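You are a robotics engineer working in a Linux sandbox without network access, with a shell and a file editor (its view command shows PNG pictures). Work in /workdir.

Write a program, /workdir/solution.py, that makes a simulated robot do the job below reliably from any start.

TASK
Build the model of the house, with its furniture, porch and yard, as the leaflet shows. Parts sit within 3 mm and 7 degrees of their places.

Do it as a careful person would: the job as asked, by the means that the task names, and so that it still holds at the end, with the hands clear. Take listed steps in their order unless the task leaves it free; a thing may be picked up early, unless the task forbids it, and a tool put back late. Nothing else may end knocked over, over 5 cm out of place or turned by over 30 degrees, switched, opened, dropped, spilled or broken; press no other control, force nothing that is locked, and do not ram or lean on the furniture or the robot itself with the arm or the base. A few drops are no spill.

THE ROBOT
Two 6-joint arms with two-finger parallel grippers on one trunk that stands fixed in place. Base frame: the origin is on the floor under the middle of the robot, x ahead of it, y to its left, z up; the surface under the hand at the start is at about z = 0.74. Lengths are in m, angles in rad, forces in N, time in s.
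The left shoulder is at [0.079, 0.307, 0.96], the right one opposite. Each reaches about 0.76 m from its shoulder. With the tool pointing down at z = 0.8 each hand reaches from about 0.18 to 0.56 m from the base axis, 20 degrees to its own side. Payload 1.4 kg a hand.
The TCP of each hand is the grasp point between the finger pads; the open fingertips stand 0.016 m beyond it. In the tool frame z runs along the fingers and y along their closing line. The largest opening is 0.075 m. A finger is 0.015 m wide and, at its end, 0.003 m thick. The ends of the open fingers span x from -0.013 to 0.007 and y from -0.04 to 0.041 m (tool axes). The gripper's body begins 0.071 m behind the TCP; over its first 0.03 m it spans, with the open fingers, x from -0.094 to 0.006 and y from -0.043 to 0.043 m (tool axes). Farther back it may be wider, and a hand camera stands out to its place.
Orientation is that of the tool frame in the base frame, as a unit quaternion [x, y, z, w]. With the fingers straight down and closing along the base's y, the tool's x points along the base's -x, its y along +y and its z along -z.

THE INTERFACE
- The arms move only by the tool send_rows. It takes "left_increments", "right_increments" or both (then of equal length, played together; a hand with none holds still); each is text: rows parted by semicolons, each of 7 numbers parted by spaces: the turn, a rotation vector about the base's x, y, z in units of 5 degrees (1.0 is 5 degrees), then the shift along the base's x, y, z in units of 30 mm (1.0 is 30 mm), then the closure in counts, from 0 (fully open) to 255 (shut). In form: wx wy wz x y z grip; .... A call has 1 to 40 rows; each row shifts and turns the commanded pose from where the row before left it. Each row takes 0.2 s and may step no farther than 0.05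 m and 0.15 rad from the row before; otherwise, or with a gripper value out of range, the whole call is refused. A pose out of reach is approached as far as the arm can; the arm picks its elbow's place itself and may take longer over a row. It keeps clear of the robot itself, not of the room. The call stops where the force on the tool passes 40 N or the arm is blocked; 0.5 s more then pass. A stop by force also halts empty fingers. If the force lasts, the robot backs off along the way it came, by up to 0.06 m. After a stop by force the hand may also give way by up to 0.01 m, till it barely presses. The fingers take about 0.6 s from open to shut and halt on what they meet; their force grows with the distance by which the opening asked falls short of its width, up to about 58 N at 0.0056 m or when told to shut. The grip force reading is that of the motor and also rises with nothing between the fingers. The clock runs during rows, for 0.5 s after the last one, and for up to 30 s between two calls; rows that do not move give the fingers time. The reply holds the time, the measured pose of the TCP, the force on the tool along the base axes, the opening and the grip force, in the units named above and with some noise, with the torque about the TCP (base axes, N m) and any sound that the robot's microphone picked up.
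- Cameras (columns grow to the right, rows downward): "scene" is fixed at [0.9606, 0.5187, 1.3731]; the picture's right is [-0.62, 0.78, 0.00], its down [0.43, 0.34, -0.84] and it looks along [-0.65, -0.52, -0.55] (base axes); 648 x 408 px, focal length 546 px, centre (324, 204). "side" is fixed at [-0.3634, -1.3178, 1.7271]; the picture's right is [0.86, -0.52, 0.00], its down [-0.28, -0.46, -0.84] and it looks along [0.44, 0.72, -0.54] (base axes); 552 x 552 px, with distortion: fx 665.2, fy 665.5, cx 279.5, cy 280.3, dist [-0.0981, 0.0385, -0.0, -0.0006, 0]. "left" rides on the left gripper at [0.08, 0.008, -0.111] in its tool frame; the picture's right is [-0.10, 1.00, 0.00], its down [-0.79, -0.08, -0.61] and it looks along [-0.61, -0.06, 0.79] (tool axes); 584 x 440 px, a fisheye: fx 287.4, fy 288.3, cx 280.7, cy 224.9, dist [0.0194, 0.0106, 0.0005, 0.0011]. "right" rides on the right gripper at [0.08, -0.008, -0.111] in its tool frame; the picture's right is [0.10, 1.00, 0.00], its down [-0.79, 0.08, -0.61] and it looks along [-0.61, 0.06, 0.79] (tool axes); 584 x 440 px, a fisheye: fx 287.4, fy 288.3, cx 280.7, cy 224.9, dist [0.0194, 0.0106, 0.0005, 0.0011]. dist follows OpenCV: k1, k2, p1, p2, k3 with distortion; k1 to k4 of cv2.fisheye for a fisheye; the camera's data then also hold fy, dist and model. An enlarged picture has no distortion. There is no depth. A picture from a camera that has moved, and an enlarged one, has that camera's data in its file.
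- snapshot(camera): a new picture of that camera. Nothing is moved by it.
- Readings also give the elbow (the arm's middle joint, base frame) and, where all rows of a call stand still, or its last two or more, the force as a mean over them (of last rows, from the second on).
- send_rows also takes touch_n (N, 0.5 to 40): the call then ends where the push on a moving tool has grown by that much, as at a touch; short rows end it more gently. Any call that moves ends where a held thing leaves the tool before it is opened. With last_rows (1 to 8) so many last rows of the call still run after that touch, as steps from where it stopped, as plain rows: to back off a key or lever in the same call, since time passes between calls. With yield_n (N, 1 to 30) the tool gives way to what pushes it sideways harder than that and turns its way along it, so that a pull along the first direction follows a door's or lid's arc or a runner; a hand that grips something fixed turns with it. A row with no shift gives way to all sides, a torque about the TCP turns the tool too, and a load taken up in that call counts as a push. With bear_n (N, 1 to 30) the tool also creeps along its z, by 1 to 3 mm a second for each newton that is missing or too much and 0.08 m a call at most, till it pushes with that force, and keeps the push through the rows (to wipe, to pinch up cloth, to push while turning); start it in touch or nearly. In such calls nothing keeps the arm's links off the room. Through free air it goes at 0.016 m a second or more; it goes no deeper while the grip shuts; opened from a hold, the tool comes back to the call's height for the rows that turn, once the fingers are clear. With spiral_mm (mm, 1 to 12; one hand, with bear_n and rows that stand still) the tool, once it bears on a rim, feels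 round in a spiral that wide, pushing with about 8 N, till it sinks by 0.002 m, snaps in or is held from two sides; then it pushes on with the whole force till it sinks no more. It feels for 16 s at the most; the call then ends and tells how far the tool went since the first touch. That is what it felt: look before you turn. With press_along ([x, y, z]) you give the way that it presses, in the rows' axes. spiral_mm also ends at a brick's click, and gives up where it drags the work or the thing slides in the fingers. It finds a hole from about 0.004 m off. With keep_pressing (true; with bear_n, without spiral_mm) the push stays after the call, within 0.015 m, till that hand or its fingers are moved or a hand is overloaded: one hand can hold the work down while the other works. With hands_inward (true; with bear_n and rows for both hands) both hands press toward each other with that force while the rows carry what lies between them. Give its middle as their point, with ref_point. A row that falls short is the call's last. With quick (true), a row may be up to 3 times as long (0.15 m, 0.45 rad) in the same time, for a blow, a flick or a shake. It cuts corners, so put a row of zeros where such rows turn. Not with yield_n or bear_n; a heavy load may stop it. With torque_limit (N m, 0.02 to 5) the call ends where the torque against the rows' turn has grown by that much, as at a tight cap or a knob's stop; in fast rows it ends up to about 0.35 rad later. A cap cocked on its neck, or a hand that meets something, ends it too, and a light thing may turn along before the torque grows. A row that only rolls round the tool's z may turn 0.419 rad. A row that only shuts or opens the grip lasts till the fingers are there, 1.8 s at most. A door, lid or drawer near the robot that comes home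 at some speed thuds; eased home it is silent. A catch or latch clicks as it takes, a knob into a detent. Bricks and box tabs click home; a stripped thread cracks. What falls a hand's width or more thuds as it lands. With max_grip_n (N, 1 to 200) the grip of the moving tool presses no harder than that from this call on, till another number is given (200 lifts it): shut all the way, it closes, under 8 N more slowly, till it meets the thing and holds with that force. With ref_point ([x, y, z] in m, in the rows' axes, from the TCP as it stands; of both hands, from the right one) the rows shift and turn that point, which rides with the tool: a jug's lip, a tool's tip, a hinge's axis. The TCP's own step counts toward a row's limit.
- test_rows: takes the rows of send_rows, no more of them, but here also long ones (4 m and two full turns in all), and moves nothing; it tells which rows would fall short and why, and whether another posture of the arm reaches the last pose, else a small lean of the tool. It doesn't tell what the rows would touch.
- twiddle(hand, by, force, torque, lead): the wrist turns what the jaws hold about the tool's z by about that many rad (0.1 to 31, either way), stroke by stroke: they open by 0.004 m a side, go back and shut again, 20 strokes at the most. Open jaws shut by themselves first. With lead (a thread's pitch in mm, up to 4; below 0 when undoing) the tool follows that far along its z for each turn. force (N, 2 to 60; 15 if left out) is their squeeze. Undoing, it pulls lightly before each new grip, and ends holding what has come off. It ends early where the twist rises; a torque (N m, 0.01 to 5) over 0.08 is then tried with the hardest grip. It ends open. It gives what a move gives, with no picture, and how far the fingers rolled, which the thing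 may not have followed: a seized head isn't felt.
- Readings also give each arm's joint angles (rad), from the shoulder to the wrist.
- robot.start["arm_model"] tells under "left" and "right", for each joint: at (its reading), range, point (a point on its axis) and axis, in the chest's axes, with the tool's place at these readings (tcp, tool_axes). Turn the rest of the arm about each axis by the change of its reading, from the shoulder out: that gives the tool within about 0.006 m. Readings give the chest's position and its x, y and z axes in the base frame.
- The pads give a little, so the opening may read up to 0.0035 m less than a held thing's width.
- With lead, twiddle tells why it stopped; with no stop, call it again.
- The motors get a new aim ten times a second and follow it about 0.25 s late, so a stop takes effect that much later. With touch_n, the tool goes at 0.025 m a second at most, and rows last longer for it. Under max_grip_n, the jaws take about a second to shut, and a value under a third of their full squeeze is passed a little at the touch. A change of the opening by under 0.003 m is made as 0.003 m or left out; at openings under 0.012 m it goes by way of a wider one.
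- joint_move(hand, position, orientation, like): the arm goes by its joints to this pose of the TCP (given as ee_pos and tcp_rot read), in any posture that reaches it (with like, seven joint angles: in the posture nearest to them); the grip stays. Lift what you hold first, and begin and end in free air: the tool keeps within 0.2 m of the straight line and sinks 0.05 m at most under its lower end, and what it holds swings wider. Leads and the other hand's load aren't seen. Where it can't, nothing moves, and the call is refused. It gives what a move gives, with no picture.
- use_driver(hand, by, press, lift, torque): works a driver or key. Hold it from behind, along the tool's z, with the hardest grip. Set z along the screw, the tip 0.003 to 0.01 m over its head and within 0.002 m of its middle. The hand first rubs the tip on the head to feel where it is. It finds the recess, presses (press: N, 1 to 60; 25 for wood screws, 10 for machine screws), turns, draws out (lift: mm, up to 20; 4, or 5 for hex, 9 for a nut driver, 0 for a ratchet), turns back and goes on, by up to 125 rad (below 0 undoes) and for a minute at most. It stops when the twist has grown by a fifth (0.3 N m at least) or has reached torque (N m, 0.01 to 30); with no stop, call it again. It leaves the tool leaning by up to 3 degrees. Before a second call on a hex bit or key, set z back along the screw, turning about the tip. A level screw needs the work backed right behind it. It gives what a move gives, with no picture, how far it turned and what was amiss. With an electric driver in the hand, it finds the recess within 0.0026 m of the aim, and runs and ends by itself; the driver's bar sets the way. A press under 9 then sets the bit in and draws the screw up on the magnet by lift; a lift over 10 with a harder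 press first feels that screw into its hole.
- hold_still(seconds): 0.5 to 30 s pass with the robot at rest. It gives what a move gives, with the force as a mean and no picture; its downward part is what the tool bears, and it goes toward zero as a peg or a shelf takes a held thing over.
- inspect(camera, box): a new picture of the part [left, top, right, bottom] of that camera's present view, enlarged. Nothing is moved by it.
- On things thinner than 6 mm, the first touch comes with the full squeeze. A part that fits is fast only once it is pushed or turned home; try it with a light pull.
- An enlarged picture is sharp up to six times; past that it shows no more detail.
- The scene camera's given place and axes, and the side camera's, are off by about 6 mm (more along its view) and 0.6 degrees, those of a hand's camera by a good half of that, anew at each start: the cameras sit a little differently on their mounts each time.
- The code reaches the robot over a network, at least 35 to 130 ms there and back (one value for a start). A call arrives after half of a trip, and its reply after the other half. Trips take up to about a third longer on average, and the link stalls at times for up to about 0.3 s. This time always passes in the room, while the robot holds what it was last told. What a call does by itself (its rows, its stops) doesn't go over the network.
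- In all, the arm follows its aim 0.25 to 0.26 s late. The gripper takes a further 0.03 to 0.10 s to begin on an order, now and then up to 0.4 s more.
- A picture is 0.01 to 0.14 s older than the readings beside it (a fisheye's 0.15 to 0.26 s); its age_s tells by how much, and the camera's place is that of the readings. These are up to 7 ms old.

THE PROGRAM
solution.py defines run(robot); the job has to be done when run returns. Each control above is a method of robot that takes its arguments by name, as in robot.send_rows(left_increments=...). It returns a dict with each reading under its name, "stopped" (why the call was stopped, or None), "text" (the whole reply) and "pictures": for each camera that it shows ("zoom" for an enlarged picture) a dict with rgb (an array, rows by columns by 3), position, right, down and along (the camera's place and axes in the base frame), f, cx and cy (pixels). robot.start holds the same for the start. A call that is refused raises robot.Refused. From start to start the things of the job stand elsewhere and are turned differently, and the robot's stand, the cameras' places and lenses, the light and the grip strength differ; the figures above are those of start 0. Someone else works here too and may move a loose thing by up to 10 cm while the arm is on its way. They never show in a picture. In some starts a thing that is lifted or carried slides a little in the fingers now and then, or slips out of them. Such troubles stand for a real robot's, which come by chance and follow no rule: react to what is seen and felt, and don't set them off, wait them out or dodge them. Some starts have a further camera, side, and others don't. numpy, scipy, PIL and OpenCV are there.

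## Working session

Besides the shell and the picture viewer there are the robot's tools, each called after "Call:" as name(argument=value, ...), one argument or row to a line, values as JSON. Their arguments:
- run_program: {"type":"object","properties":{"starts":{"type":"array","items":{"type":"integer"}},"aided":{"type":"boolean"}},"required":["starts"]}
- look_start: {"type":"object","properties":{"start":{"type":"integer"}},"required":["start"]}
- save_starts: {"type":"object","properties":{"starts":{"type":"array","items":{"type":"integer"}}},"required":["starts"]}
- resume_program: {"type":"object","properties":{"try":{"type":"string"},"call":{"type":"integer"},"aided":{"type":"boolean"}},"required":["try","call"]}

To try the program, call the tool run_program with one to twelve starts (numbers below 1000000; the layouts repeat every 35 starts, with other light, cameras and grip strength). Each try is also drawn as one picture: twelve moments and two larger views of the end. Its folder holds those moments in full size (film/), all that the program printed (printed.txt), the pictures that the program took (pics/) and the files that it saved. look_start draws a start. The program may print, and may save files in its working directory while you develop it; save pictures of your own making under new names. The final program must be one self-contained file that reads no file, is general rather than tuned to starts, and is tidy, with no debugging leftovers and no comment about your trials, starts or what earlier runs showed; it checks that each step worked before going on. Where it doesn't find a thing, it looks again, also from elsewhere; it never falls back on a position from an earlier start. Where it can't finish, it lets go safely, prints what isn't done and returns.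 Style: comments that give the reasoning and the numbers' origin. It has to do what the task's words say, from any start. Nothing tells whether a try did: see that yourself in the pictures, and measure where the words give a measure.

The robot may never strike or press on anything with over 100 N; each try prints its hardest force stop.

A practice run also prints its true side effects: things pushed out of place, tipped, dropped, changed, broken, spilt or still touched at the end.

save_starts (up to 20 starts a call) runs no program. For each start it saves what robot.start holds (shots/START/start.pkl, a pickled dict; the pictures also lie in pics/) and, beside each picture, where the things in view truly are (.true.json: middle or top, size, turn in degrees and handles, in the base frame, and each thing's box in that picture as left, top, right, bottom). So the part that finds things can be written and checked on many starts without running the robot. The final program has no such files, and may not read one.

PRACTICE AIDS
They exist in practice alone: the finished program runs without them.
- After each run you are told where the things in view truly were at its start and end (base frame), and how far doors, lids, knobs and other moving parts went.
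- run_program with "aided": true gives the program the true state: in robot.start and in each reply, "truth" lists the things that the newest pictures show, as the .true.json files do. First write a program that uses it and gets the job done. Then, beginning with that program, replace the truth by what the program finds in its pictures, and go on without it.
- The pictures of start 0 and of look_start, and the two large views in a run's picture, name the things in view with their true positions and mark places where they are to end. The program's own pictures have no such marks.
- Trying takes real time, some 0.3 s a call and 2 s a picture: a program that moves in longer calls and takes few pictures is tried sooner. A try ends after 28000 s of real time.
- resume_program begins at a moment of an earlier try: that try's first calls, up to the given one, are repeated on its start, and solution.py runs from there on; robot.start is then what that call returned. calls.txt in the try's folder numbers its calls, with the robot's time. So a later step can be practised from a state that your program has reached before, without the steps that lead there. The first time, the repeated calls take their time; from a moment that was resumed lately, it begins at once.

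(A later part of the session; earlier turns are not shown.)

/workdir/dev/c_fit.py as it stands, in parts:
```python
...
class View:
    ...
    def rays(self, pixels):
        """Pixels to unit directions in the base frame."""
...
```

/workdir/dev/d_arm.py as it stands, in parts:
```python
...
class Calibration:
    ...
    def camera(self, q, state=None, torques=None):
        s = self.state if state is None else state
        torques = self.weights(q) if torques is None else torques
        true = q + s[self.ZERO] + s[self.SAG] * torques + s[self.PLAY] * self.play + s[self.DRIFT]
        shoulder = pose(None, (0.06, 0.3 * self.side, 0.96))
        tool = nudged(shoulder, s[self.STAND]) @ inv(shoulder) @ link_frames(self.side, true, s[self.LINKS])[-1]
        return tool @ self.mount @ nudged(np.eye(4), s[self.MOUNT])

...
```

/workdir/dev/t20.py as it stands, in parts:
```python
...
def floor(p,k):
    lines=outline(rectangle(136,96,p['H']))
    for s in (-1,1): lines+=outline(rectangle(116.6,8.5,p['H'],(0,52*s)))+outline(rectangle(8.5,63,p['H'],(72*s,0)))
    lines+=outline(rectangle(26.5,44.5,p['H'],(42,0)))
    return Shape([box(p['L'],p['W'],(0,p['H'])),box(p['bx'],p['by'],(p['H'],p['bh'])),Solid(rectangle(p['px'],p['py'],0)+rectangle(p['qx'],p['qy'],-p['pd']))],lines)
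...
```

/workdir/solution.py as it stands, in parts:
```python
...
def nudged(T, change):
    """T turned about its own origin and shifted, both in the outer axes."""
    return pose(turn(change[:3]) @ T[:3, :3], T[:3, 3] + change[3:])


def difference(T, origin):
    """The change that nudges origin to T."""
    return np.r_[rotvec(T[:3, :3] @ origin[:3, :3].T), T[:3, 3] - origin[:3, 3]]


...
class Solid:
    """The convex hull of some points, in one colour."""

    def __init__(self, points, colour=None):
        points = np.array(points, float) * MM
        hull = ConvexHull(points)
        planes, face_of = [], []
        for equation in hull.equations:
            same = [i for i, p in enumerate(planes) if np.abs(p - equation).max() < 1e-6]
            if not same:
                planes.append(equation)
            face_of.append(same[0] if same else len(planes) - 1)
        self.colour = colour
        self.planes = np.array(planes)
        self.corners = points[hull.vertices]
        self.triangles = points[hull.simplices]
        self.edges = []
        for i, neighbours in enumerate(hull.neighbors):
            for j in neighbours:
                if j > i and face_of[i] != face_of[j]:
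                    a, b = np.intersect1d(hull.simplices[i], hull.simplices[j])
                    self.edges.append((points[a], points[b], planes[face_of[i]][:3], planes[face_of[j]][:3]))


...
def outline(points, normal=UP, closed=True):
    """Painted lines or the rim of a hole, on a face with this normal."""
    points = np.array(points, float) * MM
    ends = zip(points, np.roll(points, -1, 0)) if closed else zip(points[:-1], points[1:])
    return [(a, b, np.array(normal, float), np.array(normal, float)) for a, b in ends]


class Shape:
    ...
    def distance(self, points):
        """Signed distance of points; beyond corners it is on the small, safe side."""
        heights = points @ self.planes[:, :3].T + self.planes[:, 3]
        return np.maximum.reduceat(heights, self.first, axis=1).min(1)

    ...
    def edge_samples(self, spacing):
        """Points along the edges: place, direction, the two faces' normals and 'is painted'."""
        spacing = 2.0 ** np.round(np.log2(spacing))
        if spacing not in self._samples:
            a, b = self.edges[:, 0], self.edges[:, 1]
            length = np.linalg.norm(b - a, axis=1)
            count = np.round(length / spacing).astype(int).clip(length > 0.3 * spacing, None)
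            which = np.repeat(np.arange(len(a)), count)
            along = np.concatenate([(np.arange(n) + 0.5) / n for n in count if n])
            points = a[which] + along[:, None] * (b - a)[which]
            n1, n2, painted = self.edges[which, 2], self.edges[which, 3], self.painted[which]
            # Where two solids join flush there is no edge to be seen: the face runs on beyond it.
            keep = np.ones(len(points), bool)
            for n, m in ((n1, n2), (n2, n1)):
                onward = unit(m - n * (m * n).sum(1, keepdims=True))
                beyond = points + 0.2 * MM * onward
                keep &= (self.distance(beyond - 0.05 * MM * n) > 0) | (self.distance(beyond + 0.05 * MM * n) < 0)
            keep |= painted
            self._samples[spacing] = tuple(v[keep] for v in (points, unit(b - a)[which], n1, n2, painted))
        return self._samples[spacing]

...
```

```bash
cd /workdir/dev; cat > a_geom.py <<'E'
import functools
import itertools

import cv2
import numpy as np
from scipy.optimize import linear_sum_assignment
from scipy.sparse.csgraph import dijkstra
from scipy.spatial import ConvexHull
from scipy.spatial.transform import Rotation

MM = 1e-3
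DEG = np.pi / 180
X, Y, Z = np.eye(3)
RANDOM = np.random.default_rng(0)


class Trouble(Exception):
    """A step didn't work out; the builder takes stock and tries again."""


# ----------------------------------------------------------------------------------------------
# Poses are 4 x 4 matrices, or stacks of them. A change of pose is six numbers: a turn, a shift.
# ----------------------------------------------------------------------------------------------

def turn(vector):
    vector = np.array(vector, float)
    if vector.ndim == 1:
        return cv2.Rodrigues(vector)[0]
    return Rotation.from_rotvec(vector.reshape(-1, 3)).as_matrix().reshape(*vector.shape, 3)


def about(axis, radians):
    """The rotation about x, y or z (0, 1, 2)."""
    i, j = (axis + 1) % 3, (axis + 2) % 3
    R = np.zeros(np.shape(radians) + (3, 3))
    R[..., axis, axis] = 1
    R[..., i, i] = R[..., j, j] = np.cos(radians)
    R[..., j, i] = np.sin(radians)
    R[..., i, j] = -R[..., j, i]
    return R


def pose(R=np.eye(3), p=(0, 0, 0)):
    T = np.zeros(np.broadcast_shapes(np.shape(R)[:-2], np.shape(p)[:-1]) + (4, 4))
    T[..., :3, :3], T[..., :3, 3], T[..., 3, 3] = R, p, 1
    return T


def at(x=0, y=0, z=0, yaw=0):
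    """An upright pose from millimetres and degrees."""
    return pose(about(2, np.multiply(yaw, DEG)), np.stack(np.broadcast_arrays(x, y, z), -1) * MM)


def inv(T):
    R = T[..., :3, :3].swapaxes(-1, -2)
    return pose(R, -(R @ T[..., :3, 3:])[..., 0])


def apply(T, points):
    points = np.asarray(points)
    if points.ndim == 1:
        return T[..., :3, :3] @ points + T[..., :3, 3]
    return points @ T[..., :3, :3].swapaxes(-1, -2) + T[..., None, :3, 3]


def shifted(T, shift):
    return pose(T[..., :3, :3], T[..., :3, 3] + shift)


def nudged(T, change):
    """T turned about its own origin and shifted, both in the outer axes."""
    return pose(turn(change[..., :3]) @ T[..., :3, :3], T[..., :3, 3] + change[..., 3:])


def difference(T, origin):
    """The change that nudges origin to T."""
    R = T[..., :3, :3] @ origin[..., :3, :3].swapaxes(-1, -2)
    turns = Rotation.from_matrix(R.reshape(-1, 3, 3)).as_rotvec().reshape(R.shape[:-1])
    return np.concatenate([turns, T[..., :3, 3] - origin[..., :3, 3]], -1)


def length(v):
    return np.sqrt(np.einsum('...i,...i', v, v))


def unit(v):
    return v / np.maximum(length(v), 1e-12)[..., None]


def angle(a, b):
    return np.arccos(np.clip((a * b).sum(-1), -1, 1))


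def six(turn_deg, shift_mm):
    """Sizes for a change of pose, each given once for all axes or three times."""
    return np.r_[np.broadcast_to(turn_deg, 3) * DEG, np.broadcast_to(shift_mm, 3) * MM]


def spread(turn_deg, shift_mm):
    """The covariance of a pose from its standard deviations."""
    return np.diag(six(turn_deg, shift_mm) ** 2)


# ----------------------------------------------------------------------------------------------
# Shapes: unions of convex solids plus painted lines. They are written in mm and kept in metres.
# ----------------------------------------------------------------------------------------------

class Solid:
    """The convex hull of some points, in one colour."""

    def __init__(self, points, colour=None):
        points = np.array(points, float) * MM
        hull = ConvexHull(points)
        same = np.abs(hull.equations[:, None] - hull.equations).max(2) < 1e-6
        first, face_of = np.unique(same.argmax(1), return_inverse=True)
        self.colour = colour
        self.planes = hull.equations[first]
        self.corners = points[hull.vertices]
        self.triangles = points[hull.simplices]
        self.edges = [(*points[list({*hull.simplices[i]} & {*hull.simplices[j]})], *self.planes[face_of[[i, j]], :3])
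                      for i, neighbours in enumerate(hull.neighbors) for j in neighbours
                      if j > i and face_of[i] != face_of[j]]


def rectangle(x, y, z, centre=(0, 0)):
    return [(centre[0] + a * x / 2, centre[1] + b * y / 2, z) for a, b in ((-1, -1), (1, -1), (1, 1), (-1, 1))]


def circle(diameter, z, centre=(0, 0), n=16):
    angles = np.arange(n) * 2 * np.pi / n
    return [(centre[0] + diameter / 2 * np.cos(a), centre[1] + diameter / 2 * np.sin(a), z) for a in angles]


def box(x, y, z, colour=None):
    """A box from its two ends along each axis; a single number is a width about zero."""
    spans = [(-s / 2, s / 2) if np.isscalar(s) else s for s in (x, y, z)]
    return Solid(list(itertools.product(*spans)), colour)


def lathe(rings, colour=None, centre=(0, 0), n=16):
    """A round solid from its (diameter, height) pairs."""
    return Solid([p for diameter, z in rings for p in circle(diameter, z, centre, n)], colour)


def outline(points, normal=Z, closed=True):
    """Painted lines or the rim of a hole, on a face with this normal."""
    points = np.array(points, float) * MM
    ends = zip(points, np.roll(points, -1, 0)) if closed else itertools.pairwise(points)
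    return [(a, b, normal, normal) for a, b in ends]


class Shape:
    """patches are (low corner, high corner, colour): boxes within which the surface is painted over."""

    def __init__(self, solids, lines=(), patches=()):
        self.solids, self.patches = solids, patches
        self.corners = np.vstack([s.corners for s in solids])
        self.low, self.high = self.corners.min(0), self.corners.max(0)
        self.middle = (self.low + self.high) / 2
        self.radius = length(self.corners - self.middle).max()
        self.planes = np.vstack([s.planes for s in solids])
        self.first = np.cumsum([0] + [len(s.planes) for s in solids[:-1]])
        edges = [e for s in solids for e in s.edges]
        self.edges = np.array(edges + list(lines))
        self.painted = np.arange(len(self.edges)) >= len(edges)

    def distance(self, points):
        """Signed distance of points; beyond corners it is on the small, safe side."""
        heights = self.planes[:, :3] @ points.T + self.planes[:, 3:]
        return np.min([part.max(0) for part in np.split(heights, self.first[1:])], 0)

    def cast(self, origin, rays):
        """Where origin + t * ray first meets the shape: t, or inf for a miss."""
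        slope = rays @ self.planes[:, :3].T
        slope[np.abs(slope) < 1e-12] = 1e-12
        t = -(self.planes[:, :3] @ origin + self.planes[:, 3]) / slope
        enter = np.maximum.reduceat(np.where(slope < 0, t, -np.inf), self.first, axis=1)
        leave = np.minimum.reduceat(np.where(slope > 0, t, np.inf), self.first, axis=1)
        return np.where((enter > leave) | (enter < 0), np.inf, enter).min(1)

    def colours(self, points):
        """The name of the colour at each of these points of the surface."""
        heights = np.maximum.reduceat(points @ self.planes[:, :3].T + self.planes[:, 3], self.first, axis=1)
        names = np.array([s.colour for s in self.solids], object)[np.abs(heights).argmin(1)]
        for low, high, colour in self.patches:
            names[np.all((points / MM > low) & (points / MM < high), 1)] = colour
        return names

    @functools.cache
    def edge_samples(self, spacing):
        """Points along the edges: place, direction, the two faces' normals and 'is painted'."""
        a, b = self.edges[:, 0], self.edges[:, 1]
        count = np.round(length(b - a) / spacing).astype(int).clip(length(b - a) > 0.3 * spacing, None)
        which = np.repeat(np.arange(len(a)), count)
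        along = np.concatenate([(np.arange(n) + 0.5) / max(n, 1) for n in count])
        points = a[which] + along[:, None] * (b - a)[which]
        n1, n2, painted = self.edges[which, 2], self.edges[which, 3], self.painted[which]
        # Where two solids join flush there is no edge to be seen: the face runs on beyond it.
        keep = np.ones(len(points), bool)
        for n, m in ((n1, n2), (n2, n1)):
            beyond = points + 0.2 * MM * unit(m - n * (m * n).sum(1, keepdims=True))
            keep &= (self.distance(beyond - 0.05 * MM * n) > 0) | (self.distance(beyond + 0.05 * MM * n) < 0)
        keep |= painted | (self.colours(points + 0.1 * MM * n1) != self.colours(points - 0.1 * MM * (n1 + n2)))
        return tuple(v[keep] for v in (points, unit(b - a)[which], n1, n2, painted))

    def seen_edges(self, eye, spacing):
        """The edge points that show from eye, were nothing in the way: place and direction."""
        points, along, n1, n2, painted = self.edge_samples(2.0 ** np.round(np.log2(spacing)))
        sight = unit(eye - points)
        c1, c2 = (n1 * sight).sum(1), (n2 * sight).sum(1)
        crease = (np.minimum(c1, c2) > 0) & ((n1 * n2).sum(1) < 0.8)
        ok = np.where(painted, c1 > 0.15, (c1 * c2 < 0) | crease) & (np.abs((along * sight).sum(1)) < 0.97)
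        ok[ok] = self.cast(eye, -sight[ok]) > length(eye - points[ok]) - 0.3 * MM
        return points[ok], along[ok]

    @functools.cache
    def skin(self, spacing):
        """The corners, and points all over the surface."""
        points = []
        for a, b, c in np.vstack([s.triangles for s in self.solids]):
            n = int(np.ceil(2 * max(length(e) for e in (b - a, c - a, c - b)) / spacing))
            i, j = np.nonzero(np.add.outer(np.arange(n + 1), np.arange(n + 1)) <= n)
            points.append(a + np.outer(i / n, b - a) + np.outer(j / n, c - a))
        points = np.vstack([self.corners] + points)
        points = points[self.distance(points) > -0.1 * MM]
        # Of each cell the point is kept that stands out most.
        points = points[np.argsort(-length(points - self.middle))]
        return points[np.unique(np.floor((points - self.middle) / spacing), axis=0, return_index=True)[1]]


class Body:
    """Something with a pose: a part, a fixture, a hand or a camera. It rides on its parent, if any."""

    def __init__(self, shape, local, parent=None):
        self.shape, self.local, self.parent = shape, local, parent

    @property
    def T(self):
        return self.parent.T @ self.local if self.parent else self.local

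    @property
    def middle(self):
        return apply(self.T, self.shape.middle)

    def lineage(self):
        return [self] + (self.parent.lineage() if self.parent else [])

    def attach(self, parent, T=None):
        """Ride on another parent from now on, standing at T or where it is."""
        T = self.T if T is None else T
        self.parent, self.local = parent, inv(parent.T) @ T if parent else T

    def cast(self, origin, rays):
        """As Shape.cast for unit rays in the outer frame; those that pass wide are sorted out first."""
        T, t = self.T, np.full(len(rays), np.inf)
        offset = apply(T, self.shape.middle) - origin
        near = offset @ offset - np.maximum(rays @ offset, 0) ** 2 < self.shape.radius ** 2
        if near.any():
            t[near] = self.shape.cast((origin - T[:3, 3]) @ T[:3, :3], rays[near] @ T[:3, :3])
        return t


def gaps(points, radii, bodies, far=0.02):
    """How far balls about these points stay from the bodies, told up to far."""
    flat = np.ascontiguousarray(points.reshape(-1, 3).T)
    radii = np.broadcast_to(radii, points.shape[:-1]).ravel()
    result = np.full(len(radii), far)
    if len(radii):
        low, high = flat - (radii + far), flat + (radii + far)
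        lowest, highest = low.min(1), high.max(1)
        for body in bodies:
            T = body.T
            corners = apply(T, body.shape.corners)
            first, last = corners.min(0), corners.max(0)
            if np.all((lowest < last) & (highest > first)):
                near = np.flatnonzero(np.all((low < last[:, None]) & (high > first[:, None]), 0))
                for chunk in np.array_split(near, len(near) // 4000 + 1):
                    distance = body.shape.distance((flat[:, chunk].T - T[:3, 3]) @ T[:3, :3])
                    result[chunk] = np.minimum(result[chunk], distance - radii[chunk])
    return result.reshape(points.shape[:-1])
E
cat > b_parts.py <<'E'


# ----------------------------------------------------------------------------------------------
# The kit. All sizes were measured in enlarged pictures. A part's origin lies in the plane on
# which it comes to sit; its peg is below that. The front of the house is toward -y.
# ----------------------------------------------------------------------------------------------

PEG = 7.5         # mm; every peg, tab and plinth is about this long
MAT = 9           # mm; the mat's thickness
LAWN = 22         # mm; the base's thickness
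TABLE_TOP = 0.74  # from the task's text; the arms are calibrated to the kit, so it needn't be exact


def peg(x, y, colour='tan', top=0, depth=PEG):
    """Pegs and holes both have 1 mm chamfers, so a peg finds its hole from 2 mm off."""
    return Solid(rectangle(x, y, top) + rectangle(x, y, 1 - depth) + rectangle(x - 2, y - 2, -depth), colour)


def storey_lines(z, y):
    """A storey's beige floor and the rims of its four wall slots."""
    return [line for s in (-1, 1) for size, centre in (((116.6, 8.5), (0, y + 52 * s)), ((8.5, 63), (72 * s, y)))
            for line in outline(rectangle(*size, z, centre))]


def base_shape():
    lines = storey_lines(0, 28)
    for x, y, centre in ((154.4, 114.4, (0, 28)), (46.6, 20.6, (-28, 40)), (24.6, 46.6, (32, 28)),
                         (12.5, 12.5, (-19, -52)), (12.5, 12.5, (19, -52)), (14.3, 7.3, (88, -70))):
        lines += outline(rectangle(x, y, 0, centre))
    for centre in ((-101, -66), (108, 62)):
        lines += outline(circle(10, 0, centre, 8))
    for s in (-1, 1):
        lines += outline([(32.1 * s, -29, 0), (32.1 * s, -68.2, 0), (11 * s, -68.2, 0), (11 * s, -100, 0)], Z, False)
    return Shape([box(260, 200, (-LAWN, 0), 'green')], lines,
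                 [((-131, -101, -23), (131, 101, -1), None), ((-77, -29, -1), (77, 85, 1), 'beige'),
                  ((-32, -100, -1), (32, -29, 1), None)])


def wall_shape(long, colour, panes, door=0):
    """panes are the windows' (middle, width); door is the width of a doorway or French window."""
    frames = [(x - w / 2, x + w / 2, 20, 50) for x, w in panes] + [(-door / 2, door / 2, 2, 48)] * (door > 0)
    lines = [line for a, b, low, high in frames for s in (-1, 1)
             for line in outline([(a, 3 * s, low), (b, 3 * s, low), (b, 3 * s, high), (a, 3 * s, high)], Y * s)]
    patches = [((a - 3, -4, low - 3), (b + 3, 4, high + 3), None) for a, b, low, high in frames]
    return Shape([box(150 if long else 96, 6, (0, 62), colour), peg(114 if long else 60, 6)], lines, patches)


def roof_shape():
    slabs = [Solid([(x, s * y, z) for x in (-86.5, 86.5) for y, z in ((0, 46), (0, 42.4), (69.5, 1.5), (67.9, -1))], 'slate')
             for s in (-1, 1)]
    return Shape(slabs + [Solid(rectangle(156, 126, 0) + [(-78, 0, 41), (78, 0, 41)], 'blue'),
                          box(24, 24, (30, 71.5), 'chimney'),
                          Solid(rectangle(136, 96, 0) + rectangle(131, 91, -PEG), 'tan')],
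                 outline(circle(11.7, 71.5, n=8)))


def tray_shape():
    """The mat with the two wall racks and the strip for the small parts, which are fixed on it."""
    holders = [box((x - a / 2, x + a / 2), (y - b / 2, y + b / 2), (0, 12), 'tan')
               for x, y, a, b in ((-62.5, 250, 165, 140), (110, 252.5, 84, 165), (10, -390, 300, 32))]
    return Shape([box(360, 900, (-MAT, 0), 'grey')] + holders)


class Kind:
    """A sort of part.

    turns: how many ways round it fits its seat. depth: how far (mm) it sinks into it.
    holds: (point to pinch, closing axis, width, cost); a hold nearer the middle costs less.
    """
    PINCH = 9 * MM  # the fingers pinch this far beyond the TCP

    def __init__(self, name, shape, turns, holds, depth=PEG, stands=True):
        self.name, self.shape, self.holds, self.depth, self.stands = name, shape, holds, depth * MM, stands
        self.turns = at(yaw=np.arange(turns) * 360 / turns)

    @functools.cached_property
    def grasps(self):
        """The tool's poses in the part's frame that keep the hand clear of it; their widths and costs."""
        poses, widths, costs = [], [], []
        for point, axis, width, cost in self.holds:
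            for closing in (axis, -axis):
                along = -Z if abs(axis[2]) < 0.5 else Y
                R = np.c_[np.cross(closing, along), closing, along] @ about(1, np.arange(0, 360, 10) * DEG)
                tools = pose(R, np.multiply(point, MM) - self.PINCH * R[:, :, 2])
                body = [Body(self.shape, np.eye(4))]
                wide = gaps(apply(tools, hand_points(width * MM + 12 * MM)), HAND_RADII, body).min(1)
                shut = gaps(apply(tools, hand_points(width * MM + 2 * MM)), 0, body).min(1)
                tools = tools[(wide > 0) & (shut > 0)]
                poses, widths, costs = poses + list(tools), widths + [width * MM] * len(tools), costs + [cost] * len(tools)
        return np.array(poses), np.array(widths), np.array(costs)

    @functools.cached_property
    def rests(self):
        """The ways it can stand or lie on a level top, the upright one first."""
        hull = ConvexHull(self.shape.corners)
        centre = np.average([s.corners.mean(0) for s in self.shape.solids], 0,
                            [ConvexHull(s.corners).volume for s in self.shape.solids])
        normals = [-Z]
        for plane in hull.equations:
            foot = centre - plane[:3] * (plane[:3] @ centre + plane[3] + 0.02 * MM)
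            balanced = (hull.equations[:, :3] @ foot + hull.equations[:, 3]).max() < 0
            if balanced and all(angle(self.turns[:, :3, :3] @ plane[:3], n).min() > 12 * DEG for n in normals):
                normals.append(plane[:3])
        rotations = [Rotation.align_vectors([-Z], [n])[0].as_matrix() for n in normals]
        return [pose(R, -(R @ self.shape.middle) * (1, 1, 0) - Z * (self.shape.corners @ R[2]).min()) for R in rotations]


def wall_kind(name, long, colour, panes, door=0):
    end = 75 if long else 48
    holds = [((x, 0, 46), Y, 6, x / 50) for x in np.arange(0, end - 15, 14 if long else 13)]
    # For a wall that lies flat: across its height, at an end where there is no tab.
    holds += [((end - 9, y, 31), Z, 62, 3) for y in (-2.5, 2.5)]
    return Kind(name, wall_shape(long, colour, panes, door), 2, holds, stands=False)


SOFA = Kind('sofa', Shape([peg(44, 18, 'sofa'), box(49.6, 24, (0, 10.7), 'sofa'), box(49.6, (5, 12), (10.7, 21.5), 'sofa'),
                           box((-24.8, -19.8), (-12, 5), (10.7, 15.6), 'sofa'), box((19.8, 24.8), (-12, 5), (10.7, 15.6), 'sofa')]),
            1, [((0, 0, 9), Y, 24, 0.3), ((0, 1, 9.5), X, 49.6, 0), ((0, 7, 12), X, 49.6, 1), ((0, -5, 6), X, 49.6, 1)])
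TABLE = Kind('table', Shape([peg(22, 44), box(24, 46, (0, 2), 'rug'), box(25.6, 49.4, (13, 21.7), 'brown'),
                             box(18, (-18, -14), (2, 13), 'brown'), box(18, (14, 18), (2, 13), 'brown')]),
             2, [((0, 0, 18), X, 25.6, 0), ((0, 0, 18), Y, 49.4, 0.3), ((6, 0, 17), Y, 49.4, 1)])
BED = Kind('bed', Shape([peg(24, 42), box(27.6, (-23.8, 21), (0, 11.6), 'yellow'), box(27.6, (21, 24.5), (0, 21.3), 'brown'),
                         box(18, (10, 19), (11.6, 15), 'white')]),
           1, [((0, 0, 9), X, 27.6, 0), ((0, 0.3, 9), Y, 48.3, 0.3), ((-7, 0.3, 7), Y, 48.3, 1), ((7, 0.3, 7), Y, 48.3, 1)])
DOOR_WALL = wall_kind('doorway wall', True, 'brick', ((-48, 22), (48, 22)), 20)
LONG_BRICK = wall_kind('long brick wall', True, 'brick', ((-52, 16), (52, 16)), 40)
SHORT_BRICK = wall_kind('short brick wall', False, 'brick', ((-22, 18), (22, 18)))
LONG_BLUE = wall_kind('long blue wall', True, 'blue', ((-48, 18), (0, 18), (48, 18)))
SHORT_BLUE = wall_kind('short blue wall', False, 'blue', ((0, 24),))
COLUMN = Kind('column', Shape([Solid(rectangle(8, 8, 56) + rectangle(10, 10, 55) + rectangle(10, 10, -7) + rectangle(8, 8, -8), 'white')]),
              4, [((0, 0, 36), X, 10, 0), ((0, 0, 46), X, 10, 0.3), ((0, 0, 4), X, 10, 2)], 8, False)
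PORCH = Kind('porch roof', Shape([box(58, 30, (0, 13), 'white'), Solid(rectangle(58, 30, 13) + [(0, -15, 25), (0, 15, 25)], 'grey')],
                                 [line for x in (-19, 19) for line in outline(rectangle(13, 13, 0, (x, 0)), -Z)]),
             2, [((0, 0, 11), Y, 30, 0), ((0, 0, 9.5), X, 58, 0.7), ((0, 7, 7), X, 58, 1.5)], 7)
SIGN = Kind('sign', Shape([peg(12, 5, 'white', 16, 8), box(36, 5.4, (16, 40), 'red')]),
            2, [((0, 0, 28), Y, 5.4, 0), ((0, 0, 30), X, 36, 1), ((0, 1.5, 28), X, 36, 2), ((0, 0, 0), X, 12, 2)], 8, False)
TREE = Kind('tree', Shape([lathe(((6, -8), (8, -7), (8, 12)), 'trunk', n=12),
                           lathe(((14, 12), (26, 16), (25, 36), (18, 50), (4, 58)), 'leaf')]),
            16, [((0, 0, 28), X, 25.5, 0), ((0, 0, 1), X, 8, 2)], 8, False)
POT = Kind('chimney pot', Shape([lathe(((8, -6.5), (10, -5.5), (10, 0)), 'orange', n=12), lathe(((14.7, 0), (14.9, 20)), 'orange')]),
           16, [((0, 0, 11), X, 14.8, 0)], 6.5, False)
FLOOR = Kind('upper floor', Shape([box(157.7, 117.7, (0, 11), 'white'), box(21.8, 31.6, (11, 60.7), 'white'),
                                   Solid(rectangle(136, 96, 0) + rectangle(131, 91, -PEG), 'tan')],
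                                  storey_lines(11, 0) + outline(rectangle(136, 96, 11)) + outline(rectangle(26.5, 44.4, 11, (42, 0))),
                                  [((-68, -48, 10), (68, 48, 12), 'beige'), ((28, -23, 10), (56, 23, 12), None)]),
             1, [((0, 0, 42), X, 21.8, 0), ((0, 0, 42), Y, 31.6, 0)])
ROOF = Kind('roof', roof_shape(), 2, [((0, 0, 59), X, 24, 0), ((0, 0, 59), Y, 24, 0)])
BASE = Kind('lawn base', base_shape(), 1, [])
TRAY = Kind('mat', tray_shape(), 1, [])

# The leaflet's steps: the part, what it is put on, and where on that.
STEPS = ((SOFA, BASE, at(-28, 40)), (TABLE, BASE, at(32, 28)),
         (DOOR_WALL, BASE, at(0, -24)), (LONG_BRICK, BASE, at(0, 80)),
         (SHORT_BRICK, BASE, at(72, 28, 0, 90)), (SHORT_BRICK, BASE, at(-72, 28, 0, -90)),
         (COLUMN, BASE, at(-19, -52)), (COLUMN, BASE, at(19, -52)), (PORCH, BASE, at(0, -52, 49)),
         (SIGN, BASE, at(88, -70)), (TREE, BASE, at(-101, -66)), (TREE, BASE, at(108, 62)),
         (FLOOR, BASE, at(0, 28, 62)), (BED, FLOOR, at(42, 0, 11)),
         (LONG_BLUE, FLOOR, at(0, -52, 11)), (LONG_BLUE, FLOOR, at(0, 52, 11)),
         (SHORT_BLUE, FLOOR, at(72, 0, 11, 90)), (SHORT_BLUE, FLOOR, at(-72, 0, 11, -90)),
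         (ROOF, FLOOR, at(0, 0, 73)), (POT, ROOF, at(0, 0, 71.5)))

# The holders on the mat: the kinds that fit each, and where they stand in it.
SLOTS = ([((DOOR_WALL, LONG_BRICK, LONG_BLUE), at(x, 250, 12, 90)) for x in (-130, -85, -40, 5)]
         + [((SHORT_BRICK, SHORT_BLUE), at(110, y, 12)) for y in (185, 230, 275, 320)]
         + [((kind,), at(x, -390, 12, 90)) for kind, x in
            ((SIGN, -120), (COLUMN, -70), (TREE, -15), (POT, 35), (TREE, 85), (COLUMN, 140))])

# The leaflet leans back beyond the mat's far edge; this wedge holds it with room to spare.
LEAFLET = Shape([Solid([(x, y, z) for y in (-330, 310) for x, z in ((195, -MAT), (300, 280), (450, 280), (450, -MAT))])])
E
```

```text
(no output)
```

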